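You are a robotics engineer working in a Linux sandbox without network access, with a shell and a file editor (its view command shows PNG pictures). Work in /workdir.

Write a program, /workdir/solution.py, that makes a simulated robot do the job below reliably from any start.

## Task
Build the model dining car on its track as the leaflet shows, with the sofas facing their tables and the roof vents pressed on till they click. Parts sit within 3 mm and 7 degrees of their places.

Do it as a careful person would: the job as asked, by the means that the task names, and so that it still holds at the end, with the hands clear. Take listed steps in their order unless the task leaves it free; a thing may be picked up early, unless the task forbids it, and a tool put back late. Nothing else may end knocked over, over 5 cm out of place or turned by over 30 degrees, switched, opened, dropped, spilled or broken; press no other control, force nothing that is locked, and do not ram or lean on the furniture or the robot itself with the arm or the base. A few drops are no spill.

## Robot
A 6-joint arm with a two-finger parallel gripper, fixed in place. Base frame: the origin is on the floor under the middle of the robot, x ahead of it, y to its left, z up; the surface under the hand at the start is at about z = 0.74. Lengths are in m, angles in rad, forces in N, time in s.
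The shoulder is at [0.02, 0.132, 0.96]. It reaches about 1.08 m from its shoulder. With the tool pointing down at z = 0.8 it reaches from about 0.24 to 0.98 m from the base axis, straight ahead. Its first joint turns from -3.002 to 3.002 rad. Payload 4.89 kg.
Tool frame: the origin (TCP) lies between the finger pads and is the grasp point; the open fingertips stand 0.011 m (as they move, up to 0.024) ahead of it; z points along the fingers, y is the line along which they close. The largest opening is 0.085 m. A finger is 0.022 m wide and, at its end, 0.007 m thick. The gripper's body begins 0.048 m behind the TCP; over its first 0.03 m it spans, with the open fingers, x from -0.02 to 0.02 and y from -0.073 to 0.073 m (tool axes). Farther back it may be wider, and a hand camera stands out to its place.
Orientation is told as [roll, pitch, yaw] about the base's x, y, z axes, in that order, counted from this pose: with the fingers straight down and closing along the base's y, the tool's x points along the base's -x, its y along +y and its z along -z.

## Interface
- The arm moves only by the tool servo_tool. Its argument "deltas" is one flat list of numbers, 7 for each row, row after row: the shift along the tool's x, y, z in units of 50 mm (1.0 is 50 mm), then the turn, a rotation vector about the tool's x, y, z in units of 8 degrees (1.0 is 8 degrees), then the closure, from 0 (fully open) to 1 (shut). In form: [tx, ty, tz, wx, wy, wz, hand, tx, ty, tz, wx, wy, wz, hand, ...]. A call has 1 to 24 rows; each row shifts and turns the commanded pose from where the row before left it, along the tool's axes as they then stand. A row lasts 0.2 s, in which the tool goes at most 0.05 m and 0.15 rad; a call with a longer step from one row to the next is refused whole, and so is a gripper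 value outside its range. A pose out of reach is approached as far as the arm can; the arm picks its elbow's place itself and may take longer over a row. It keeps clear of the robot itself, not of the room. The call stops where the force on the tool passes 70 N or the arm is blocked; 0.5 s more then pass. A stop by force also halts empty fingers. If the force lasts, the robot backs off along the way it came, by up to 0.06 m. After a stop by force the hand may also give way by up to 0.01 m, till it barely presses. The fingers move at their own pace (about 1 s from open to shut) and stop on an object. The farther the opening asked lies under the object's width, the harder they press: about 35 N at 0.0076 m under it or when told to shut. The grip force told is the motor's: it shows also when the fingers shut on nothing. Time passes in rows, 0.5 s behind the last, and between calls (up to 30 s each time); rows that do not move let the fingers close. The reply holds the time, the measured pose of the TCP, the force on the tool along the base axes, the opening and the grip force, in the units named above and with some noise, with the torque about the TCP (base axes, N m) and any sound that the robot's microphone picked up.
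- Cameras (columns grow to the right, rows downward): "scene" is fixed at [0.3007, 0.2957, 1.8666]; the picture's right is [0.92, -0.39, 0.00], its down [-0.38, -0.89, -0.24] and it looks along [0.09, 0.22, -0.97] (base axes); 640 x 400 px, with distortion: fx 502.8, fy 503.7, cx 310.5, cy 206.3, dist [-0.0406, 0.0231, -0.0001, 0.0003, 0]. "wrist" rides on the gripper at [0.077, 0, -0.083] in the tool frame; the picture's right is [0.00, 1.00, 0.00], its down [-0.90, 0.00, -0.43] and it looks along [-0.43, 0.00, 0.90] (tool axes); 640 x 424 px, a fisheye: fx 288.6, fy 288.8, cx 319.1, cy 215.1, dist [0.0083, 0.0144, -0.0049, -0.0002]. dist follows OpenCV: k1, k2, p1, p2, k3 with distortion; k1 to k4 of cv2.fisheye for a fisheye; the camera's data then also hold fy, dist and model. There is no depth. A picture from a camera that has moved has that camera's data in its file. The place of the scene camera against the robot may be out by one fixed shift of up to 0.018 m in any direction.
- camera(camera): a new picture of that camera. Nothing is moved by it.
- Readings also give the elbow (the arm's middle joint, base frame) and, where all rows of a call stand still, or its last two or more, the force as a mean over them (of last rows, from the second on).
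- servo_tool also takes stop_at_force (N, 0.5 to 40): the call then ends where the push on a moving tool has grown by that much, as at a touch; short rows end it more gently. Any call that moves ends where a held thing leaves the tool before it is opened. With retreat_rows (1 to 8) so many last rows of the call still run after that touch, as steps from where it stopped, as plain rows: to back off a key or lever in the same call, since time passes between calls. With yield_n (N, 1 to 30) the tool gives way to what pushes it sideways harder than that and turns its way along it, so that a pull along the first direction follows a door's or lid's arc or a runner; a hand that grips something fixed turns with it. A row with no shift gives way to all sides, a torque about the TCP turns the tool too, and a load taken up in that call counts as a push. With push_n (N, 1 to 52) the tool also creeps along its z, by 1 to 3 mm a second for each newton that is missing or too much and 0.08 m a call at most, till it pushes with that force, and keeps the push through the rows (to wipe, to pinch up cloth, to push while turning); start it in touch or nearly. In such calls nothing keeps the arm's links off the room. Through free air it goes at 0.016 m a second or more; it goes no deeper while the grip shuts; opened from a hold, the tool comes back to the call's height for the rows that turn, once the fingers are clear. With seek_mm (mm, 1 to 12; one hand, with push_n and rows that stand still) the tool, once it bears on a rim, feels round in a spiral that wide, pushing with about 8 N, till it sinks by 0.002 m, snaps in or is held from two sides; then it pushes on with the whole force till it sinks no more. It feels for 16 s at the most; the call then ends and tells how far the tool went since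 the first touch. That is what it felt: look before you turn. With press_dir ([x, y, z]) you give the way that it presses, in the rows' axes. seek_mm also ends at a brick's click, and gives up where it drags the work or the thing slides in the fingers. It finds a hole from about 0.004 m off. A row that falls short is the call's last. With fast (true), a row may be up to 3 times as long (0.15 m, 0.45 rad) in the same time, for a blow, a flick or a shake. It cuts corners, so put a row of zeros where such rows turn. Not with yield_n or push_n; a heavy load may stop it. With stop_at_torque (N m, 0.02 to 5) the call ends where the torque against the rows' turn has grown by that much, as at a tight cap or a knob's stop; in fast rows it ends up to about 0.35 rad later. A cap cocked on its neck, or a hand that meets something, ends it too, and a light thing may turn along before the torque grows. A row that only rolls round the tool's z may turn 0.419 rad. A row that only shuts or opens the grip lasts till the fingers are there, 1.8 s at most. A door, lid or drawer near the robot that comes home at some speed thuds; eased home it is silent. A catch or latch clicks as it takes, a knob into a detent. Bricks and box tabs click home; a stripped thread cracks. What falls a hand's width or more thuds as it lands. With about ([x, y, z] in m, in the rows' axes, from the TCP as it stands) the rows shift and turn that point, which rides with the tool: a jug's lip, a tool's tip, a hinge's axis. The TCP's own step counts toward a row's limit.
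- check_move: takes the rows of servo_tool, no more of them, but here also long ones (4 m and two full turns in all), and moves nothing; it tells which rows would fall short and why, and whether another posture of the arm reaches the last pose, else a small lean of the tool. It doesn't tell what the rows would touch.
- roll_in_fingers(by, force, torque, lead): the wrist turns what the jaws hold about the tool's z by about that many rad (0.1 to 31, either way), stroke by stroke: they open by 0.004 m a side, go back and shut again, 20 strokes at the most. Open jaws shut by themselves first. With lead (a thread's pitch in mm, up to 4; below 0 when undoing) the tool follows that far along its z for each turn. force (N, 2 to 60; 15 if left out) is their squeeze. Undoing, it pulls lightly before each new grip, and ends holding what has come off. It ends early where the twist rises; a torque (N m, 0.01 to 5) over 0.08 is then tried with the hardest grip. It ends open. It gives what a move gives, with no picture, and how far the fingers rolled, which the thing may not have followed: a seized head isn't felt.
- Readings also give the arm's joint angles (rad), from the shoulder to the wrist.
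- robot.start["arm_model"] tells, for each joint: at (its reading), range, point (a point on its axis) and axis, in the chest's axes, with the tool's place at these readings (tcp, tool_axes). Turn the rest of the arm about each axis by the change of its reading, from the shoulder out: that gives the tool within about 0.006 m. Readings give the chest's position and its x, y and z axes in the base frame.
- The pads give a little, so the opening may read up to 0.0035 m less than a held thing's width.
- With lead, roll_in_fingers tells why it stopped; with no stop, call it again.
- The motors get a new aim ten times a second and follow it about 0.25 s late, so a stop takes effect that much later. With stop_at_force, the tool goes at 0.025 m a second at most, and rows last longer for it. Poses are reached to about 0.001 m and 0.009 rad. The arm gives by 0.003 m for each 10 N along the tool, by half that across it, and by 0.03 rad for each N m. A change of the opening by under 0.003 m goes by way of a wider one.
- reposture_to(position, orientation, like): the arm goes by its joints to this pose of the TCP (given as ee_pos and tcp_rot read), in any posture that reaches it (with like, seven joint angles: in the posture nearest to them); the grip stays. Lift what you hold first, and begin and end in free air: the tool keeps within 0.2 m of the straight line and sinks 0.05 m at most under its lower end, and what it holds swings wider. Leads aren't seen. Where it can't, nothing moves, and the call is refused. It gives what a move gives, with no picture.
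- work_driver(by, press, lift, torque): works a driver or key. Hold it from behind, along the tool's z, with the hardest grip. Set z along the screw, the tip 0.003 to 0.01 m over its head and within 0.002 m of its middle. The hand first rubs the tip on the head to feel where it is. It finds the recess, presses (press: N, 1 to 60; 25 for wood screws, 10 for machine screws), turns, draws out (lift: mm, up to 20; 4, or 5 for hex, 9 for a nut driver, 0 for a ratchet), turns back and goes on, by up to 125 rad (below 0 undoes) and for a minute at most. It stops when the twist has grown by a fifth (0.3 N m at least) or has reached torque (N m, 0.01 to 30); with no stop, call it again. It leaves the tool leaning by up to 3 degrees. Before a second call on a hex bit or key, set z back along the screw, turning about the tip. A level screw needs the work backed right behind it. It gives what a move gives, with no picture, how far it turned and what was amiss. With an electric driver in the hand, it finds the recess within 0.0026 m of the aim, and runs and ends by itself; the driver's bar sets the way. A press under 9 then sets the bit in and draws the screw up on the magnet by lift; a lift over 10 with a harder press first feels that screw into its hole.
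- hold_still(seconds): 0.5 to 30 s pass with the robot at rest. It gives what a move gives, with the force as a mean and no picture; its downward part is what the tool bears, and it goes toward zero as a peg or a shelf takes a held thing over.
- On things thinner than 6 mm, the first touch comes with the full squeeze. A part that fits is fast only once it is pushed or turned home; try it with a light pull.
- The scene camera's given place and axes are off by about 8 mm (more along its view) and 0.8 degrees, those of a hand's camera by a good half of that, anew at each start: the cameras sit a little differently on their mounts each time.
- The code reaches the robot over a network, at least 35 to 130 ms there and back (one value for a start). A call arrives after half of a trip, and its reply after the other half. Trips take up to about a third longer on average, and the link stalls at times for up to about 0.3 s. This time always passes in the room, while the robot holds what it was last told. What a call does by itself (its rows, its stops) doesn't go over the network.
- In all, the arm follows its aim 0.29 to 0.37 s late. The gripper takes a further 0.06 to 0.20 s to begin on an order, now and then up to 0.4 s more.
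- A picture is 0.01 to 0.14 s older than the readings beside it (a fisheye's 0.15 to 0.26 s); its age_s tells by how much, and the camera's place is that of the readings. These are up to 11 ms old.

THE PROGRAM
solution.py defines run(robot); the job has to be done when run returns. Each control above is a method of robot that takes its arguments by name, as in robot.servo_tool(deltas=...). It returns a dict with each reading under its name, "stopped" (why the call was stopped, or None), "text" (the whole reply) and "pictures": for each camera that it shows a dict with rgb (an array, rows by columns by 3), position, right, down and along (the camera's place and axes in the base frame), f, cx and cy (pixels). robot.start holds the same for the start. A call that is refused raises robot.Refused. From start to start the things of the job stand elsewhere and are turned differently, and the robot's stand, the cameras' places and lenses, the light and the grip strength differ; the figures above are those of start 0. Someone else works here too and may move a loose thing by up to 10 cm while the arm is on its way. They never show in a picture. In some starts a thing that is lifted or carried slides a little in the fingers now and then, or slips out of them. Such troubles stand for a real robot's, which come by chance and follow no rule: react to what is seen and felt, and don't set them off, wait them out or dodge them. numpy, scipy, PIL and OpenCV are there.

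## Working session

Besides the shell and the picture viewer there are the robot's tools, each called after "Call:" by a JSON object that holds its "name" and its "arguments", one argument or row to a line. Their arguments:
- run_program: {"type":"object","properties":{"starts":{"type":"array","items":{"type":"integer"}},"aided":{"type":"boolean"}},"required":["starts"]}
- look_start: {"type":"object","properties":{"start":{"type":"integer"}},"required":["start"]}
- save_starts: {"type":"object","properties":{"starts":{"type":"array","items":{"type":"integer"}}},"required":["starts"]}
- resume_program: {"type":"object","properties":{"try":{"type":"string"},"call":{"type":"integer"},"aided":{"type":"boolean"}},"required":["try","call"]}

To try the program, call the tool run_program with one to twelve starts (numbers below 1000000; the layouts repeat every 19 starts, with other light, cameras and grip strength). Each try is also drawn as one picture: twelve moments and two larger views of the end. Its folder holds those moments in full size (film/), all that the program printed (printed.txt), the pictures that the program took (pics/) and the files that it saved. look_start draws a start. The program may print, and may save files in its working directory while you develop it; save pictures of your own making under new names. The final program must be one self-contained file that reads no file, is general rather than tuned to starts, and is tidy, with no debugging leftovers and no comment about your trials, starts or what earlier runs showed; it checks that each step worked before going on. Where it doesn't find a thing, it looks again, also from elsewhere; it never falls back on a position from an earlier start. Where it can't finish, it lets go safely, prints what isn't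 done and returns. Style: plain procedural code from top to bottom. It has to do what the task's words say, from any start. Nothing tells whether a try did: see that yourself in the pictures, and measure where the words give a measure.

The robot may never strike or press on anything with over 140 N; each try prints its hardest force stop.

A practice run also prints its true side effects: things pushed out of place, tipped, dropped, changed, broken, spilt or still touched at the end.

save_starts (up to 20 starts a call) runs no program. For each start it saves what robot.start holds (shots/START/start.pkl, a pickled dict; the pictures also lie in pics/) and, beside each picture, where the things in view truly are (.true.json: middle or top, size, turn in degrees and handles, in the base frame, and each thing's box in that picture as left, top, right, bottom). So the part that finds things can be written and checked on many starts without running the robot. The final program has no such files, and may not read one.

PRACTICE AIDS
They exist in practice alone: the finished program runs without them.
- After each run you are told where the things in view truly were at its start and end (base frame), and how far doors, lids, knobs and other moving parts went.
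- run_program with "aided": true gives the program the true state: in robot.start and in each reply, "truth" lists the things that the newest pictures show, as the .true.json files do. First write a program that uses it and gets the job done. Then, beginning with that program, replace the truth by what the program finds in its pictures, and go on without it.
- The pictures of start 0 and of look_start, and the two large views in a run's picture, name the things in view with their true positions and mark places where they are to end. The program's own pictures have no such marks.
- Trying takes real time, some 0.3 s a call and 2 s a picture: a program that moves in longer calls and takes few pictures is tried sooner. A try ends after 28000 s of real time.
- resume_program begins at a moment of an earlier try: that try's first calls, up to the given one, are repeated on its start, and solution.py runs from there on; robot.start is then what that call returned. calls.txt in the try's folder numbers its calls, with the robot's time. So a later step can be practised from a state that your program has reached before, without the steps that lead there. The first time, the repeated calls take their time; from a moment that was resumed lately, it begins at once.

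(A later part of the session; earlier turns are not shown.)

Call:
{"name": "run_program", "arguments": {
  "starts": [15,12,7,18,3,9,10,11,2,4,6,8],
  "aided": true
}}

```text
start 15: the program crashed; ended at 572 s after 244 calls; force stops 0; side effects: none; picture: runs/019_start15/film.png
truly, at the start (base frame, m): bogie middle [0.23, 0.574, 0.755], turned -25.0 degrees; bogie middle [0.89, 0.394, 0.755], turned -156.0 degrees; carriage floor middle [0.426, 0.398, 0.781], turned 120.0 degrees; model sofa middle [0.21, 0.728, 0.754], turned 111.0 degrees; model sofa middle [0.481, 0.946, 0.754], turned -75.0 degrees; model sofa middle [0.692, 0.236, 0.754], turned -55.0 degrees; model sofa middle [0.678, 0.085, 0.754], turned 174.0 degrees; model table middle [0.469, 0.725, 0.75], turned -152.0 degrees; model table middle [0.294, 0.635, 0.75], turned -112.0 degrees; model counter middle [0.331, 0.675, 0.759], turned 60.0 degrees; carriage end middle [0.572, 0.209, 0.765], turned -145.0 degrees; carriage end middle [0.744, 0.298, 0.765], turned -61.0 degrees; window wall middle [0.3, 0.81, 0.771], turned -37.0 degrees; window wall middle [0.33, 0.85, 0.771], turned -37.0 degrees; carriage roof middle [0.65, 0.558, 0.748], turned -45.0 degrees; roof vent middle [0.678, 0.365, 0.747], turned 92.0 degrees
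truly, at the end (base frame, m): carriage floor middle [0.504, 0.505, 0.824], turned -45.0 degrees; model sofa middle [0.471, 0.538, 0.807], turned -45.0 degrees; model sofa middle [0.434, 0.575, 0.807], turned 134.0 degrees; model sofa middle [0.692, 0.236, 0.754], turned -55.0 degrees; model sofa middle [0.678, 0.085, 0.754], turned 174.0 degrees; model table middle [0.453, 0.556, 0.803], turned 134.0 degrees; model table middle [0.555, 0.455, 0.803], turned -45.0 degrees; model counter middle [0.504, 0.505, 0.812], turned -45.0 degrees; carriage end middle [0.572, 0.209, 0.765], turned -145.0 degrees; carriage end middle [0.744, 0.298, 0.765], turned -61.0 degrees; window wall middle [0.3, 0.81, 0.771], turned -37.0 degrees; window wall middle [0.33, 0.85, 0.771], turned -37.0 degrees; carriage roof middle [0.65, 0.558, 0.748], turned -45.0 degrees; roof vent middle [0.678, 0.365, 0.747], turned 92.0 degrees; roof vent middle [0.656, 0.148, 0.747], turned 168.0 degrees; track plinth middle [0.506, 0.506, 0.756], turned -45.0 degrees
Traceback (most recent call last):
  File "solution.py", line 1501, in try_part
    try: return _try(cell, kind, place)
                ~~~~^^^^^^^^^^^^^^^^^^^
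  File "solution.py", line 1358, in try_part
    raise Mishap('it does not seem to sit right')
<run_path>.Mishap: it does not seem to sit right

During handling of the above exception, another exception occurred:

Traceback (most recent call last):
  File "solution.py", line 1466, in run
    if RESUME is None: return _run(robot)
                              ~~~~^^^^^^^
  File "solution.py", line 1408, in run
    install(cell, kind, place)
    ~~~~~~~^^^^^^^^^^^^^^^^^^^
  File "solution.py", line 1481, in g
    r = f(cell, *a, **k)
  File "solution.py", line 1364, in install
    if thing := try_part(cell, kind, place):
                ~~~~~~~~^^^^^^^^^^^^^^^^^^^
  File "solution.py", line 1502, in try_part
    except Mishap as e: LOG('MISHAP', kind, e, '(next t%02d)' % (_D['tries'] + 1), 'tool', _xya(cell['tool']), 'line', _tb.extract_tb(e.__traceback__)[2].name); raise
                                                                                                                       ~~~~~~~~~~~~~~~~~~~~~~~~~~~~~~~^^^
IndexError: list index out of range

start 12: the program crashed; ended at 708 s after 308 calls; force stops 0; side effects: none; picture: runs/019_start12/film.png
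truly, at the start (base frame, m): bogie middle [0.179, 0.637, 0.755], turned -41.0 degrees; bogie middle [0.488, 0.336, 0.755], turned -126.0 degrees; carriage floor middle [0.354, 0.51, 0.781], turned -50.0 degrees; model sofa middle [0.288, 0.759, 0.754], turned 34.0 degrees; model sofa middle [0.19, 0.731, 0.754], turned -173.0 degrees; model sofa middle [0.333, 0.433, 0.754], turned 50.0 degrees; model sofa middle [0.701, 0.396, 0.754], turned 126.0 degrees; model table middle [0.184, 0.831, 0.75], turned -9.0 degrees; model table middle [0.499, 0.882, 0.75], turned 33.0 degrees; model counter middle [0.228, 0.504, 0.759], turned 76.0 degrees; carriage end middle [0.62, 0.396, 0.765], turned -26.0 degrees; carriage end middle [0.738, 0.226, 0.765], turned -165.0 degrees; window wall middle [0.286, 0.849, 0.771], turned -45.0 degrees; window wall middle [0.322, 0.884, 0.771], turned -45.0 degrees; carriage roof middle [0.601, 0.595, 0.748], turned 139.0 degrees; roof vent middle [0.601, 0.266, 0.747], turned 31.0 degrees
truly, at the end (base frame, m): carriage floor middle [0.435, 0.575, 0.824], turned -45.0 degrees; model sofa middle [0.403, 0.608, 0.807], turned -45.0 degrees; model sofa middle [0.365, 0.644, 0.807], turned 135.0 degrees; model sofa middle [0.468, 0.543, 0.807], turned 135.0 degrees; model sofa middle [0.504, 0.505, 0.807], turned -45.0 degrees; model table middle [0.384, 0.626, 0.803], turned -45.0 degrees; model table middle [0.486, 0.524, 0.803], turned 135.0 degrees; model counter middle [0.435, 0.575, 0.812], turned 135.0 degrees; carriage end middle [0.62, 0.396, 0.765], turned -26.0 degrees; carriage end middle [0.738, 0.226, 0.765], turned -165.0 degrees; window wall middle [0.286, 0.849, 0.771], turned -45.0 degrees; window wall middle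 [0.322, 0.884, 0.771], turned -45.0 degrees; carriage roof middle [0.601, 0.595, 0.748], turned 139.0 degrees; roof vent middle [0.601, 0.266, 0.747], turned 31.0 degrees; roof vent middle [0.581, 0.303, 0.747], turned 17.0 degrees; track plinth middle [0.435, 0.576, 0.756], turned -45.0 degrees
The counter: it slipped out of the fingers.
The table: it slipped out of the fingers.
Traceback (most recent call last):
  File "solution.py", line 1501, in try_part
    try: return _try(cell, kind, place)
                ~~~~^^^^^^^^^^^^^^^^^^^
  File "solution.py", line 1358, in try_part
    raise Mishap('it does not seem to sit right')
<run_path>.Mishap: it does not seem to sit right

During handling of the above exception, another exception occurred:

Traceback (most recent call last):
  File "solution.py", line 1466, in run
    if RESUME is None: return _run(robot)
                              ~~~~^^^^^^^
  File "solution.py", line 1408, in run
    install(cell, kind, place)
    ~~~~~~~^^^^^^^^^^^^^^^^^^^
  File "solution.py", line 1481, in g
    r = f(cell, *a, **k)
  File "solution.py", line 1364, in install
    if thing := try_part(cell, kind, place):
                ~~~~~~~~^^^^^^^^^^^^^^^^^^^
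  File "solution.py", line 1502, in try_part
    except Mishap as e: LOG('MISHAP', kind, e, '(next t%02d)' % (_D['tries'] + 1), 'tool', _xya(cell['tool']), 'line', _tb.extract_tb(e.__traceback__)[2].name); raise
                                                                                                                       ~~~~~~~~~~~~~~~~~~~~~~~~~~~~~~~^^^
IndexError: list index out of range

start 7: the program crashed; ended at 712 s after 300 calls; force stops 0; side effects: none; picture: runs/019_start7/film.png
truly, at the start (base frame, m): bogie middle [0.154, 0.586, 0.755], turned -92.0 degrees; bogie middle [0.511, 0.247, 0.755], turned 162.0 degrees; carriage floor middle [0.35, 0.421, 0.781], turned -45.0 degrees; model sofa middle [0.246, 0.668, 0.754], turned -71.0 degrees; model sofa middle [0.029, 0.713, 0.754], turned -76.0 degrees; model sofa middle [0.382, 0.302, 0.754], turned 35.0 degrees; model sofa middle [0.63, 0.134, 0.754], turned -124.0 degrees; model table middle [0.399, 0.876, 0.75], turned -84.0 degrees; model table middle [0.305, 0.948, 0.75], turned -21.0 degrees; model counter middle [0.399, 0.664, 0.759], turned 161.0 degrees; carriage end middle [0.593, 0.333, 0.765], turned -93.0 degrees; carriage end middle [0.83, 0.435, 0.765], turned 95.0 degrees; window wall middle [0.251, 0.797, 0.771], turned -45.0 degrees; window wall middle [0.286, 0.832, 0.771], turned -45.0 degrees; carriage roof middle [0.596, 0.53, 0.748], turned 129.0 degrees; roof vent middle [0.698, 0.279, 0.747], turned 37.0 degrees
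truly, at the end (base frame, m): carriage floor middle [0.434, 0.506, 0.824], turned -45.0 degrees; model sofa middle [0.401, 0.538, 0.807], turned -45.0 degrees; model sofa middle [0.364, 0.575, 0.807], turned 135.0 degrees; model sofa middle [0.467, 0.474, 0.807], turned 135.0 degrees; model sofa middle [0.503, 0.437, 0.807], turned -45.0 degrees; model table middle [0.485, 0.456, 0.803], turned -45.0 degrees; model table middle [0.383, 0.556, 0.803], turned 135.0 degrees; model counter middle [0.434, 0.506, 0.812], turned -45.0 degrees; carriage end middle [0.593, 0.333, 0.765], turned -93.0 degrees; carriage end middle [0.83, 0.435, 0.765], turned 95.0 degrees; window wall middle [0.251, 0.797, 0.771], turned -45.0 degrees; window wall middle [0.286, 0.832, 0.771], turned -45.0 degrees; carriage roof middle [0.596, 0.53, 0.748], turned 129.0 degrees; roof vent middle [0.698, 0.279, 0.747], turned 37.0 degrees; roof vent middle [0.764, 0.242, 0.747], turned 136.0 degrees; track plinth middle [0.435, 0.506, 0.756], turned -45.0 degrees
Traceback (most recent call last):
  File "solution.py", line 1501, in try_part
    try: return _try(cell, kind, place)
                ~~~~^^^^^^^^^^^^^^^^^^^
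  File "solution.py", line 1358, in try_part
    raise Mishap('it does not seem to sit right')
<run_path>.Mishap: it does not seem to sit right

During handling of the above exception, another exception occurred:

Traceback (most recent call last):
  File "solution.py", line 1466, in run
    if RESUME is None: return _run(robot)
                              ~~~~^^^^^^^
  File "solution.py", line 1408, in run
    install(cell, kind, place)
    ~~~~~~~^^^^^^^^^^^^^^^^^^^
  File "solution.py", line 1481, in g
    r = f(cell, *a, **k)
  File "solution.py", line 1364, in install
    if thing := try_part(cell, kind, place):
                ~~~~~~~~^^^^^^^^^^^^^^^^^^^
  File "solution.py", line 1502, in try_part
    except Mishap as e: LOG('MISHAP', kind, e, '(next t%02d)' % (_D['tries'] + 1), 'tool', _xya(cell['tool']), 'line', _tb.extract_tb(e.__traceback__)[2].name); raise
                                                                                                                       ~~~~~~~~~~~~~~~~~~~~~~~~~~~~~~~^^^
IndexError: list index out of range

start 18: the program crashed; ended at 676 s after 305 calls; force stops 0; side effects: none; picture: runs/019_start18/film.png
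truly, at the start (base frame, m): bogie middle [0.215, 0.69, 0.755], turned 68.0 degrees; bogie middle [0.542, 0.301, 0.755], turned 79.0 degrees; carriage floor middle [0.356, 0.452, 0.781], turned 133.0 degrees; model sofa middle [0.139, 0.967, 0.754], turned -47.0 degrees; model sofa middle [0.077, 0.768, 0.754], turned 71.0 degrees; model sofa middle [0.488, 0.197, 0.754], turned 93.0 degrees; model sofa middle [0.396, 0.294, 0.754], turned -128.0 degrees; model table middle [0.125, 0.817, 0.75], turned -96.0 degrees; model table middle [0.145, 0.652, 0.75], turned 150.0 degrees; model counter middle [0.121, 0.574, 0.759], turned -141.0 degrees; carriage end middle [0.624, 0.442, 0.765], turned -180.0 degrees; carriage end middle [0.68, 0.127, 0.765], turned -146.0 degrees; window wall middle [0.26, 0.829, 0.771], turned -44.0 degrees; window wall middle [0.295, 0.865, 0.771], turned -44.0 degrees; carriage roof middle [0.567, 0.622, 0.748], turned -46.0 degrees; roof vent middle [0.709, 0.416, 0.747], turned -105.0 degrees
truly, at the end (base frame, m): carriage floor middle [0.4, 0.541, 0.824], turned -45.0 degrees; model sofa middle [0.33, 0.61, 0.807], turned 135.0 degrees; model sofa middle [0.368, 0.573, 0.807], turned -45.0 degrees; model sofa middle [0.469, 0.472, 0.807], turned -44.0 degrees; model sofa middle [0.433, 0.508, 0.807], turned 135.0 degrees; model table middle [0.348, 0.592, 0.803], turned 135.0 degrees; model table middle [0.45, 0.49, 0.803], turned 135.0 degrees; model counter middle [0.4, 0.541, 0.812], turned 135.0 degrees; carriage end middle [0.624, 0.442, 0.765], turned -180.0 degrees; carriage end middle [0.68, 0.127, 0.765], turned -146.0 degrees; window wall middle [0.26, 0.829, 0.771], turned -44.0 degrees; window wall middle [0.295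, 0.865, 0.771], turned -44.0 degrees; carriage roof middle [0.567, 0.622, 0.748], turned -46.0 degrees; roof vent middle [0.709, 0.416, 0.747], turned -105.0 degrees; roof vent middle [0.567, 0.376, 0.747], turned -38.0 degrees; track plinth middle [0.4, 0.541, 0.756], turned -45.0 degrees
The sofa: it slipped out of the fingers.
Traceback (most recent call last):
  File "solution.py", line 1501, in try_part
    try: return _try(cell, kind, place)
                ~~~~^^^^^^^^^^^^^^^^^^^
  File "solution.py", line 1358, in try_part
    raise Mishap('it does not seem to sit right')
<run_path>.Mishap: it does not seem to sit right

During handling of the above exception, another exception occurred:

Traceback (most recent call last):
  File "solution.py", line 1466, in run
    if RESUME is None: return _run(robot)
                              ~~~~^^^^^^^
  File "solution.py", line 1408, in run
    install(cell, kind, place)
    ~~~~~~~^^^^^^^^^^^^^^^^^^^
  File "solution.py", line 1481, in g
    r = f(cell, *a, **k)
  File "solution.py", line 1364, in install
    if thing := try_part(cell, kind, place):
                ~~~~~~~~^^^^^^^^^^^^^^^^^^^
  File "solution.py", line 1502, in try_part
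    except Mishap as e: LOG('MISHAP', kind, e, '(next t%02d)' % (_D['tries'] + 1), 'tool', _xya(cell['tool']), 'line', _tb.extract_tb(e.__traceback__)[2].name); raise
                                                                                                                       ~~~~~~~~~~~~~~~~~~~~~~~~~~~~~~~^^^
IndexError: list index out of range

start 3: the program crashed; ended at 806 s after 358 calls; force stops 0; side effects: none; picture: runs/019_start3/film.png
truly, at the start (base frame, m): bogie middle [0.603, 0.471, 0.755], turned 18.0 degrees; bogie middle [0.523, -0.096, 0.755], turned -34.0 degrees; carriage floor middle [0.555, 0.14, 0.781], turned -96.0 degrees; model sofa middle [0.494, 0.484, 0.754], turned -31.0 degrees; model sofa middle [0.658, 0.629, 0.754], turned -92.0 degrees; model sofa middle [0.537, -0.304, 0.754], turned 85.0 degrees; model sofa middle [0.495, -0.23, 0.754], turned -104.0 degrees; model table middle [0.704, 0.411, 0.75], turned -143.0 degrees; model table middle [0.505, 0.614, 0.75], turned 87.0 degrees; model counter middle [0.576, 0.622, 0.759], turned -84.0 degrees; carriage end middle [0.554, -0.2, 0.765], turned -17.0 degrees; carriage end middle [0.711, -0.142, 0.765], turned 7.0 degrees; window wall middle [0.788, 0.433, 0.771], turned -90.0 degrees; window wall middle [0.838, 0.433, 0.771], turned -90.0 degrees; carriage roof middle [0.759, 0.091, 0.748], turned -89.0 degrees; roof vent middle [0.666, -0.243, 0.747], turned 128.0 degrees
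truly, at the end (base frame, m): carriage floor middle [0.666, 0.149, 0.824], turned -90.0 degrees; model sofa middle [0.666, 0.195, 0.807], turned -90.0 degrees; model sofa middle [0.667, 0.247, 0.807], turned 90.0 degrees; model sofa middle [0.667, 0.051, 0.807], turned -90.0 degrees; model sofa middle [0.667, 0.103, 0.807], turned 90.0 degrees; model table middle [0.666, 0.077, 0.803], turned -90.0 degrees; model table middle [0.666, 0.221, 0.803], turned -90.0 degrees; model counter middle [0.666, 0.15, 0.812], turned -90.0 degrees; carriage end middle [0.554, -0.2, 0.765], turned -17.0 degrees; carriage end middle [0.711, -0.142, 0.765], turned 7.0 degrees; window wall middle [0.788, 0.433, 0.771], turned -90.0 degrees; window wall middle [0.838, 0.433, 0.771], turned -90.0 degrees; carriage roof middle [0.759, 0.091, 0.748], turned -89.0 degrees; roof vent middle [0.666, -0.243, 0.747], turned 128.0 degrees; roof vent middle [0.792, -0.125, 0.747], turned -77.0 degrees; track plinth middle [0.665, 0.15, 0.756], turned -90.0 degrees
The sofa: it could not be taken.
Traceback (most recent call last):
  File "solution.py", line 1501, in try_part
    try: return _try(cell, kind, place)
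                ~~~~^^^^^^^^^^^^^^^^^^^
  File "solution.py", line 1358, in try_part
    raise Mishap('it does not seem to sit right')
<run_path>.Mishap: it does not seem to sit right

During handling of the above exception, another exception occurred:

Traceback (most recent call last):
  File "solution.py", line 1466, in run
    if RESUME is None: return _run(robot)
                              ~~~~^^^^^^^
  File "solution.py", line 1408, in run
    install(cell, kind, place)
    ~~~~~~~^^^^^^^^^^^^^^^^^^^
  File "solution.py", line 1481, in g
    r = f(cell, *a, **k)
  File "solution.py", line 1364, in install
    if thing := try_part(cell, kind, place):
                ~~~~~~~~^^^^^^^^^^^^^^^^^^^
  File "solution.py", line 1502, in try_part
    except Mishap as e: LOG('MISHAP', kind, e, '(next t%02d)' % (_D['tries'] + 1), 'tool', _xya(cell['tool']), 'line', _tb.extract_tb(e.__traceback__)[2].name); raise
                                                                                                                       ~~~~~~~~~~~~~~~~~~~~~~~~~~~~~~~^^^
IndexError: list index out of range

start 9: the program crashed; ended at 569 s after 247 calls; force stops 0; side effects: none; picture: runs/019_start9/film.png
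truly, at the start (base frame, m): bogie middle [0.131, 0.547, 0.755], turned -155.0 degrees; bogie middle [0.628, 0.101, 0.755], turned 68.0 degrees; carriage floor middle [0.326, 0.291, 0.781], turned -43.0 degrees; model sofa middle [0.172, 0.485, 0.754], turned 77.0 degrees; model sofa middle [0.094, 0.747, 0.754], turned 50.0 degrees; model sofa middle [0.747, 0.28, 0.754], turned -4.0 degrees; model sofa middle [0.369, 0.363, 0.754], turned -88.0 degrees; model table middle [0.022, 0.63, 0.75], turned -80.0 degrees; model table middle [0.299, 0.446, 0.75], turned 102.0 degrees; model counter middle [0.356, 0.839, 0.759], turned 58.0 degrees; carriage end middle [0.841, 0.404, 0.765], turned -138.0 degrees; carriage end middle [0.717, 0.218, 0.765], turned -167.0 degrees; window wall middle [0.265, 0.727, 0.771], turned -43.0 degrees; window wall middle [0.299, 0.764, 0.771], turned -43.0 degrees; carriage roof middle [0.558, 0.466, 0.748], turned -43.0 degrees; roof vent middle [0.502, 0.113, 0.747], turned 104.0 degrees
truly, at the end (base frame, m): bogie middle [0.356, 0.514, 0.776], turned 135.0 degrees; carriage floor middle [0.435, 0.436, 0.824], turned 135.0 degrees; model sofa middle [0.403, 0.469, 0.807], turned -45.0 degrees; model sofa middle [0.366, 0.506, 0.807], turned 134.0 degrees; model sofa middle [0.503, 0.366, 0.807], turned -45.0 degrees; model sofa middle [0.467, 0.403, 0.807], turned 135.0 degrees; model table middle [0.384, 0.487, 0.803], turned 135.0 degrees; model table middle [0.486, 0.385, 0.803], turned 135.0 degrees; model counter middle [0.435, 0.436, 0.812], turned -45.0 degrees; carriage end middle [0.841, 0.404, 0.765], turned -138.0 degrees; carriage end middle [0.717, 0.218, 0.765], turned -167.0 degrees; window wall middle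 [0.265, 0.727, 0.771], turned -43.0 degrees; window wall middle [0.299, 0.764, 0.771], turned -43.0 degrees; carriage roof middle [0.558, 0.466, 0.748], turned -43.0 degrees; roof vent middle [0.502, 0.113, 0.747], turned 104.0 degrees; roof vent middle [0.558, 0.075, 0.747], turned 10.0 degrees
Traceback (most recent call last):
  File "solution.py", line 1501, in try_part
    try: return _try(cell, kind, place)
                ~~~~^^^^^^^^^^^^^^^^^^^
  File "solution.py", line 1358, in try_part
    raise Mishap('it does not seem to sit right')
<run_path>.Mishap: it does not seem to sit right

During handling of the above exception, another exception occurred:

Traceback (most recent call last):
  File "solution.py", line 1466, in run
    if RESUME is None: return _run(robot)
                              ~~~~^^^^^^^
  File "solution.py", line 1408, in run
    install(cell, kind, place)
    ~~~~~~~^^^^^^^^^^^^^^^^^^^
  File "solution.py", line 1481, in g
    r = f(cell, *a, **k)
  File "solution.py", line 1364, in install
    if thing := try_part(cell, kind, place):
                ~~~~~~~~^^^^^^^^^^^^^^^^^^^
  File "solution.py", line 1502, in try_part
    except Mishap as e: LOG('MISHAP', kind, e, '(next t%02d)' % (_D['tries'] + 1), 'tool', _xya(cell['tool']), 'line', _tb.extract_tb(e.__traceback__)[2].name); raise
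                                                                                                                       ~~~~~~~~~~~~~~~~~~~~~~~~~~~~~~~^^^
IndexError: list index out of range

start 10: the program ran to its end; ended at 894 s after 401 calls; force stops 0; side effects: none; picture: runs/019_start10/film.png
truly, at the start (base frame, m): bogie middle [0.152, 0.445, 0.755], turned -53.0 degrees; bogie middle [0.539, 0.109, 0.755], turned -107.0 degrees; carriage floor middle [0.346, 0.302, 0.781], turned -50.0 degrees; model sofa middle [0.12, 0.644, 0.754], turned 82.0 degrees; model sofa middle [0.057, 0.492, 0.754], turned 4.0 degrees; model sofa middle [0.668, 0.01, 0.754], turned 133.0 degrees; model sofa middle [0.735, 0.238, 0.754], turned -65.0 degrees; model table middle [0.16, 0.585, 0.75], turned 77.0 degrees; model table middle [0.298, 0.238, 0.75], turned 51.0 degrees; model counter middle [0.061, 0.576, 0.759], turned 130.0 degrees; carriage end middle [0.655, 0.078, 0.765], turned 168.0 degrees; carriage end middle [0.678, 0.304, 0.765], turned 78.0 degrees; window wall middle [0.212, 0.722, 0.771], turned -41.0 degrees; window wall middle [0.245, 0.759, 0.771], turned -41.0 degrees; carriage roof middle [0.441, 0.513, 0.748], turned -46.0 degrees; roof vent middle [0.573, 0.375, 0.747], turned -151.0 degrees
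truly, at the end (base frame, m): carriage floor middle [0.398, 0.4, 0.824], turned -45.0 degrees; carriage end middle [0.497, 0.302, 0.818], turned -46.0 degrees; carriage end middle [0.3, 0.498, 0.818], turned 134.0 degrees; window wall middle [0.381, 0.384, 0.818], turned -45.0 degrees; carriage roof middle [0.397, 0.4, 0.85], turned -45.0 degrees; roof vent middle [0.301, 0.497, 0.866], turned -160.0 degrees; roof vent middle [0.495, 0.302, 0.866], turned -129.0 degrees; track plinth middle [0.4, 0.4, 0.756], turned -45.0 degrees; leaflet middle [0.622, 0.599, 0.873], turned -42.0 degrees
The dining car is built.

start 11: the program crashed; ended at 641 s after 270 calls; force stops 0; side effects: none; picture: runs/019_start11/film.png
truly, at the start (base frame, m): bogie middle [-0.013, 0.617, 0.755], turned 167.0 degrees; bogie middle [0.429, 0.19, 0.755], turned -57.0 degrees; carriage floor middle [0.252, 0.407, 0.781], turned -48.0 degrees; model sofa middle [0.106, 0.671, 0.754], turned 94.0 degrees; model sofa middle [0.186, 0.628, 0.754], turned 116.0 degrees; model sofa middle [0.706, 0.232, 0.754], turned -93.0 degrees; model sofa middle [0.621, 0.079, 0.754], turned 73.0 degrees; model table middle [0.385, 0.792, 0.75], turned 159.0 degrees; model table middle [0.115, 0.578, 0.75], turned 49.0 degrees; model counter middle [0.145, 0.405, 0.759], turned -101.0 degrees; carriage end middle [0.631, 0.259, 0.765], turned 62.0 degrees; carriage end middle [0.522, 0.14, 0.765], turned -31.0 degrees; window wall middle [0.198, 0.734, 0.771], turned -48.0 degrees; window wall middle [0.235, 0.767, 0.771], turned -48.0 degrees; carriage roof middle [0.517, 0.463, 0.748], turned -51.0 degrees; roof vent middle [0.472, 0.089, 0.747], turned -162.0 degrees
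truly, at the end (base frame, m): carriage floor middle [0.365, 0.436, 0.824], turned -45.0 degrees; model sofa middle [0.333, 0.469, 0.807], turned -45.0 degrees; model sofa middle [0.397, 0.402, 0.807], turned 135.0 degrees; model sofa middle [0.434, 0.366, 0.807], turned -45.0 degrees; model sofa middle [0.296, 0.505, 0.807], turned 135.0 degrees; model table middle [0.315, 0.486, 0.803], turned 135.0 degrees; model table middle [0.416, 0.384, 0.803], turned 135.0 degrees; model counter middle [0.365, 0.436, 0.812], turned 134.0 degrees; carriage end middle [0.631, 0.259, 0.765], turned 62.0 degrees; carriage end middle [0.522, 0.14, 0.765], turned -31.0 degrees; window wall middle [0.198, 0.734, 0.771], turned -48.0 degrees; window wall middle [0.235, 0.767, 0.771], turned -48.0 degrees; carriage roof middle [0.517, 0.463, 0.748], turned -51.0 degrees; roof vent middle [0.472, 0.089, 0.747], turned -162.0 degrees; roof vent middle [0.5, 0.059, 0.747], turned 8.0 degrees; track plinth middle [0.364, 0.435, 0.756], turned -45.0 degrees
The counter: it could not be taken.
Traceback (most recent call last):
  File "solution.py", line 1501, in try_part
    try: return _try(cell, kind, place)
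                ~~~~^^^^^^^^^^^^^^^^^^^
  File "solution.py", line 1358, in try_part
    raise Mishap('it does not seem to sit right')
<run_path>.Mishap: it does not seem to sit right

During handling of the above exception, another exception occurred:

Traceback (most recent call last):
  File "solution.py", line 1466, in run
    if RESUME is None: return _run(robot)
                              ~~~~^^^^^^^
  File "solution.py", line 1408, in run
    install(cell, kind, place)
    ~~~~~~~^^^^^^^^^^^^^^^^^^^
  File "solution.py", line 1481, in g
    r = f(cell, *a, **k)
  File "solution.py", line 1364, in install
    if thing := try_part(cell, kind, place):
                ~~~~~~~~^^^^^^^^^^^^^^^^^^^
  File "solution.py", line 1502, in try_part
    except Mishap as e: LOG('MISHAP', kind, e, '(next t%02d)' % (_D['tries'] + 1), 'tool', _xya(cell['tool']), 'line', _tb.extract_tb(e.__traceback__)[2].name); raise
                                                                                                                       ~~~~~~~~~~~~~~~~~~~~~~~~~~~~~~~^^^
IndexError: list index out of range

start 2: the program crashed; ended at 486 s after 198 calls; force stops 0; side effects: none; picture: runs/019_start2/film.png
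truly, at the start (base frame, m): bogie middle [0.165, 0.49, 0.755], turned -39.0 degrees; bogie middle [0.614, 0.292, 0.755], turned 72.0 degrees; carriage floor middle [0.324, 0.359, 0.781], turned -45.0 degrees; model sofa middle [0.269, 0.597, 0.754], turned -166.0 degrees; model sofa middle [0.124, 0.817, 0.754], turned -69.0 degrees; model sofa middle [0.672, -0.03, 0.754], turned -12.0 degrees; model sofa middle [0.602, 0.145, 0.754], turned 23.0 degrees; model table middle [0.484, 0.705, 0.75], turned -96.0 degrees; model table middle [0.074, 0.574, 0.75], turned -9.0 degrees; model counter middle [0.181, 0.566, 0.759], turned -176.0 degrees; carriage end middle [0.672, 0.225, 0.765], turned 52.0 degrees; carriage end middle [0.49, 0.163, 0.765], turned 73.0 degrees; window wall middle [0.277, 0.721, 0.771], turned -43.0 degrees; window wall middle [0.311, 0.758, 0.771], turned -43.0 degrees; carriage roof middle [0.525, 0.527, 0.748], turned -33.0 degrees; roof vent middle [0.643, 0.377, 0.747], turned 78.0 degrees
truly, at the end (base frame, m): carriage floor middle [0.435, 0.435, 0.824], turned -45.0 degrees; model sofa middle [0.402, 0.467, 0.807], turned -45.0 degrees; model sofa middle [0.366, 0.504, 0.807], turned 135.0 degrees; model sofa middle [0.672, -0.03, 0.754], turned -12.0 degrees; model sofa middle [0.602, 0.145, 0.754], turned 23.0 degrees; model table middle [0.385, 0.486, 0.803], turned 135.0 degrees; model table middle [0.487, 0.384, 0.803], turned 135.0 degrees; model counter middle [0.436, 0.435, 0.812], turned -45.0 degrees; carriage end middle [0.672, 0.225, 0.765], turned 52.0 degrees; carriage end middle [0.49, 0.163, 0.765], turned 73.0 degrees; window wall middle [0.277, 0.721, 0.771], turned -43.0 degrees; window wall middle [0.311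, 0.758, 0.771], turned -43.0 degrees; carriage roof middle [0.525, 0.527, 0.748], turned -33.0 degrees; roof vent middle [0.643, 0.377, 0.747], turned 78.0 degrees; roof vent middle [0.689, 0.36, 0.747], turned 88.0 degrees; track plinth middle [0.435, 0.435, 0.756], turned -45.0 degrees
The floor: it slipped out of the fingers.
Traceback (most recent call last):
  File "solution.py", line 1501, in try_part
    try: return _try(cell, kind, place)
                ~~~~^^^^^^^^^^^^^^^^^^^
  File "solution.py", line 1358, in try_part
    raise Mishap('it does not seem to sit right')
<run_path>.Mishap: it does not seem to sit right

During handling of the above exception, another exception occurred:

Traceback (most recent call last):
  File "solution.py", line 1466, in run
    if RESUME is None: return _run(robot)
                              ~~~~^^^^^^^
  File "solution.py", line 1408, in run
    install(cell, kind, place)
    ~~~~~~~^^^^^^^^^^^^^^^^^^^
  File "solution.py", line 1481, in g
    r = f(cell, *a, **k)
  File "solution.py", line 1364, in install
    if thing := try_part(cell, kind, place):
                ~~~~~~~~^^^^^^^^^^^^^^^^^^^
  File "solution.py", line 1502, in try_part
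    except Mishap as e: LOG('MISHAP', kind, e, '(next t%02d)' % (_D['tries'] + 1), 'tool', _xya(cell['tool']), 'line', _tb.extract_tb(e.__traceback__)[2].name); raise
                                                                                                                       ~~~~~~~~~~~~~~~~~~~~~~~~~~~~~~~^^^
IndexError: list index out of range

start 4: the program crashed; ended at 931 s after 396 calls; force stops 0; side effects: none; picture: runs/019_start4/film.png
truly, at the start (base frame, m): bogie middle [0.144, 0.542, 0.755], turned -69.0 degrees; bogie middle [0.592, 0.321, 0.755], turned 78.0 degrees; carriage floor middle [0.299, 0.504, 0.781], turned -44.0 degrees; model sofa middle [0.245, 0.713, 0.754], turned 80.0 degrees; model sofa middle [0.071, 0.779, 0.754], turned -179.0 degrees; model sofa middle [0.864, 0.358, 0.754], turned 123.0 degrees; model sofa middle [0.775, 0.151, 0.754], turned 14.0 degrees; model table middle [0.104, 0.703, 0.75], turned -83.0 degrees; model table middle [0.253, 0.436, 0.75], turned 49.0 degrees; model counter middle [0.187, 0.679, 0.759], turned -160.0 degrees; carriage end middle [0.755, 0.374, 0.765], turned 91.0 degrees; carriage end middle [0.624, 0.166, 0.765], turned 79.0 degrees; window wall middle [0.289, 0.803, 0.771], turned -42.0 degrees; window wall middle [0.322, 0.84, 0.771], turned -42.0 degrees; carriage roof middle [0.57, 0.552, 0.748], turned -31.0 degrees; roof vent middle [0.441, 0.25, 0.747], turned -61.0 degrees
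truly, at the end (base frame, m): bogie middle [0.514, 0.426, 0.776], turned 135.0 degrees; carriage floor middle [0.434, 0.505, 0.824], turned -45.0 degrees; model sofa middle [0.467, 0.472, 0.807], turned 135.0 degrees; model sofa middle [0.401, 0.538, 0.807], turned -46.0 degrees; model sofa middle [0.503, 0.435, 0.807], turned -45.0 degrees; model sofa middle [0.365, 0.575, 0.807], turned 135.0 degrees; model table middle [0.384, 0.556, 0.803], turned 135.0 degrees; model table middle [0.485, 0.454, 0.803], turned 135.0 degrees; model counter middle [0.434, 0.505, 0.812], turned 135.0 degrees; carriage end middle [0.533, 0.406, 0.818], turned -44.0 degrees; carriage end middle [0.336, 0.604, 0.818], turned 136.0 degrees; window wall middle [0.451, 0.521, 0.818], turned -45.0 degrees; window wall middle [0.417, 0.488, 0.818], turned -45.0 degrees; carriage roof middle [0.57, 0.552, 0.748], turned -31.0 degrees; roof vent middle [0.441, 0.25, 0.747], turned -61.0 degrees; roof vent middle [0.572, 0.208, 0.747], turned 73.0 degrees
The end: it slipped out of the fingers.
The wall: it could not be taken.
Traceback (most recent call last):
  File "solution.py", line 1501, in try_part
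    try: return _try(cell, kind, place)
                ~~~~^^^^^^^^^^^^^^^^^^^
  File "solution.py", line 1358, in try_part
    raise Mishap('it does not seem to sit right')
<run_path>.Mishap: it does not seem to sit right

During handling of the above exception, another exception occurred:

Traceback (most recent call last):
  File "solution.py", line 1466, in run
    if RESUME is None: return _run(robot)
                              ~~~~^^^^^^^
  File "solution.py", line 1408, in run
    install(cell, kind, place)
    ~~~~~~~^^^^^^^^^^^^^^^^^^^
  File "solution.py", line 1481, in g
    r = f(cell, *a, **k)
  File "solution.py", line 1364, in install
    if thing := try_part(cell, kind, place):
                ~~~~~~~~^^^^^^^^^^^^^^^^^^^
  File "solution.py", line 1502, in try_part
    except Mishap as e: LOG('MISHAP', kind, e, '(next t%02d)' % (_D['tries'] + 1), 'tool', _xya(cell['tool']), 'line', _tb.extract_tb(e.__traceback__)[2].name); raise
                                                                                                                       ~~~~~~~~~~~~~~~~~~~~~~~~~~~~~~~^^^
IndexError: list index out of range

start 6: the program crashed; ended at 642 s after 302 calls; force stops 0; side effects: none; picture: runs/019_start6/film.png
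truly, at the start (base frame, m): bogie middle [0.139, 0.509, 0.755], turned -67.0 degrees; bogie middle [0.397, 0.172, 0.755], turned 51.0 degrees; carriage floor middle [0.289, 0.36, 0.781], turned -44.0 degrees; model sofa middle [0.236, 0.615, 0.754], turned -96.0 degrees; model sofa middle [0.171, 0.627, 0.754], turned -43.0 degrees; model sofa middle [0.508, 0.138, 0.754], turned -85.0 degrees; model sofa middle [0.682, 0.208, 0.754], turned -141.0 degrees; model table middle [0.171, 0.37, 0.75], turned -155.0 degrees; model table middle [-0.029, 0.576, 0.75], turned 128.0 degrees; model counter middle [0.143, 0.694, 0.759], turned -16.0 degrees; carriage end middle [0.598, 0.266, 0.765], turned -68.0 degrees; carriage end middle [0.622, 0.095, 0.765], turned 165.0 degrees; window wall middle [0.216, 0.757, 0.771], turned -44.0 degrees; window wall middle [0.251, 0.793, 0.771], turned -44.0 degrees; carriage roof middle [0.477, 0.504, 0.748], turned -38.0 degrees; roof vent middle [0.522, 0.225, 0.747], turned 61.0 degrees
truly, at the end (base frame, m): carriage floor middle [0.365, 0.435, 0.824], turned 135.0 degrees; model sofa middle [0.398, 0.402, 0.807], turned 135.0 degrees; model sofa middle [0.332, 0.468, 0.807], turned -44.0 degrees; model sofa middle [0.434, 0.366, 0.807], turned -44.0 degrees; model sofa middle [0.295, 0.505, 0.807], turned 135.0 degrees; model table middle [0.417, 0.385, 0.803], turned -45.0 degrees; model table middle [0.314, 0.487, 0.803], turned -44.0 degrees; model counter middle [0.365, 0.435, 0.812], turned 136.0 degrees; carriage end middle [0.598, 0.266, 0.765], turned -68.0 degrees; carriage end middle [0.622, 0.095, 0.765], turned 165.0 degrees; window wall middle [0.216, 0.757, 0.771], turned -44.0 degrees; window wall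 middle [0.251, 0.793, 0.771], turned -44.0 degrees; carriage roof middle [0.477, 0.504, 0.748], turned -38.0 degrees; roof vent middle [0.522, 0.225, 0.747], turned 61.0 degrees; roof vent middle [0.315, 0.25, 0.747], turned -122.0 degrees; track plinth middle [0.364, 0.435, 0.756], turned -45.0 degrees
The sofa: it slipped out of the fingers.
Traceback (most recent call last):
  File "solution.py", line 1501, in try_part
    try: return _try(cell, kind, place)
                ~~~~^^^^^^^^^^^^^^^^^^^
  File "solution.py", line 1358, in try_part
    raise Mishap('it does not seem to sit right')
<run_path>.Mishap: it does not seem to sit right

During handling of the above exception, another exception occurred:

Traceback (most recent call last):
  File "solution.py", line 1466, in run
    if RESUME is None: return _run(robot)
                              ~~~~^^^^^^^
  File "solution.py", line 1408, in run
    install(cell, kind, place)
    ~~~~~~~^^^^^^^^^^^^^^^^^^^
  File "solution.py", line 1481, in g
    r = f(cell, *a, **k)
  File "solution.py", line 1364, in install
    if thing := try_part(cell, kind, place):
                ~~~~~~~~^^^^^^^^^^^^^^^^^^^
  File "solution.py", line 1502, in try_part
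    except Mishap as e: LOG('MISHAP', kind, e, '(next t%02d)' % (_D['tries'] + 1), 'tool', _xya(cell['tool']), 'line', _tb.extract_tb(e.__traceback__)[2].name); raise
                                                                                                                       ~~~~~~~~~~~~~~~~~~~~~~~~~~~~~~~^^^
IndexError: list index out of range

start 8: the program crashed; ended at 550 s after 230 calls; force stops 0; side effects: none; picture: runs/019_start8/film.png
truly, at the start (base frame, m): bogie middle [0.334, 0.638, 0.755], turned 154.0 degrees; bogie middle [0.664, 0.175, 0.755], turned 60.0 degrees; carriage floor middle [0.442, 0.37, 0.781], turned -48.0 degrees; model sofa middle [0.153, 0.8, 0.754], turned 116.0 degrees; model sofa middle [0.288, 0.763, 0.754], turned -143.0 degrees; model sofa middle [0.916, 0.35, 0.754], turned -16.0 degrees; model sofa middle [0.753, 0.33, 0.754], turned 64.0 degrees; model table middle [0.204, 0.623, 0.75], turned 168.0 degrees; model table middle [0.165, 0.584, 0.75], turned 53.0 degrees; model counter middle [0.281, 0.483, 0.759], turned -122.0 degrees; carriage end middle [0.79, 0.205, 0.765], turned -106.0 degrees; carriage end middle [0.837, 0.385, 0.765], turned 169.0 degrees; window wall middle [0.363, 0.802, 0.771], turned -42.0 degrees; window wall middle [0.396, 0.839, 0.771], turned -42.0 degrees; carriage roof middle [0.656, 0.535, 0.748], turned -46.0 degrees; roof vent middle [0.718, 0.125, 0.747], turned 105.0 degrees
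truly, at the end (base frame, m): carriage floor middle [0.541, 0.47, 0.824], turned 135.0 degrees; model sofa middle [0.471, 0.539, 0.807], turned 135.0 degrees; model sofa middle [0.509, 0.502, 0.807], turned -45.0 degrees; model sofa middle [0.61, 0.401, 0.807], turned -45.0 degrees; model sofa middle [0.574, 0.438, 0.807], turned 135.0 degrees; model table middle [0.593, 0.42, 0.803], turned -45.0 degrees; model table middle [0.49, 0.52, 0.803], turned -45.0 degrees; model counter middle [0.541, 0.47, 0.812], turned -45.0 degrees; carriage end middle [0.79, 0.205, 0.765], turned -106.0 degrees; carriage end middle [0.837, 0.385, 0.765], turned 169.0 degrees; window wall middle [0.363, 0.802, 0.771], turned -42.0 degrees; window wall middle [0.396, 0.839, 0.771], turned -42.0 degrees; carriage roof middle [0.656, 0.535, 0.748], turned -46.0 degrees; roof vent middle [0.718, 0.125, 0.747], turned 105.0 degrees; roof vent middle [0.587, 0.217, 0.747], turned -166.0 degrees; track plinth middle [0.541, 0.47, 0.756], turned -45.0 degrees
Traceback (most recent call last):
  File "solution.py", line 1501, in try_part
    try: return _try(cell, kind, place)
                ~~~~^^^^^^^^^^^^^^^^^^^
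  File "solution.py", line 1358, in try_part
    raise Mishap('it does not seem to sit right')
<run_path>.Mishap: it does not seem to sit right

During handling of the above exception, another exception occurred:

Traceback (most recent call last):
  File "solution.py", line 1466, in run
    if RESUME is None: return _run(robot)
                              ~~~~^^^^^^^
  File "solution.py", line 1408, in run
    install(cell, kind, place)
    ~~~~~~~^^^^^^^^^^^^^^^^^^^
  File "solution.py", line 1481, in g
    r = f(cell, *a, **k)
  File "solution.py", line 1364, in install
    if thing := try_part(cell, kind, place):
                ~~~~~~~~^^^^^^^^^^^^^^^^^^^
  File "solution.py", line 1502, in try_part
    except Mishap as e: LOG('MISHAP', kind, e, '(next t%02d)' % (_D['tries'] + 1), 'tool', _xya(cell['tool']), 'line', _tb.extract_tb(e.__traceback__)[2].name); raise
                                                                                                                       ~~~~~~~~~~~~~~~~~~~~~~~~~~~~~~~^^^
IndexError: list index out of range
```

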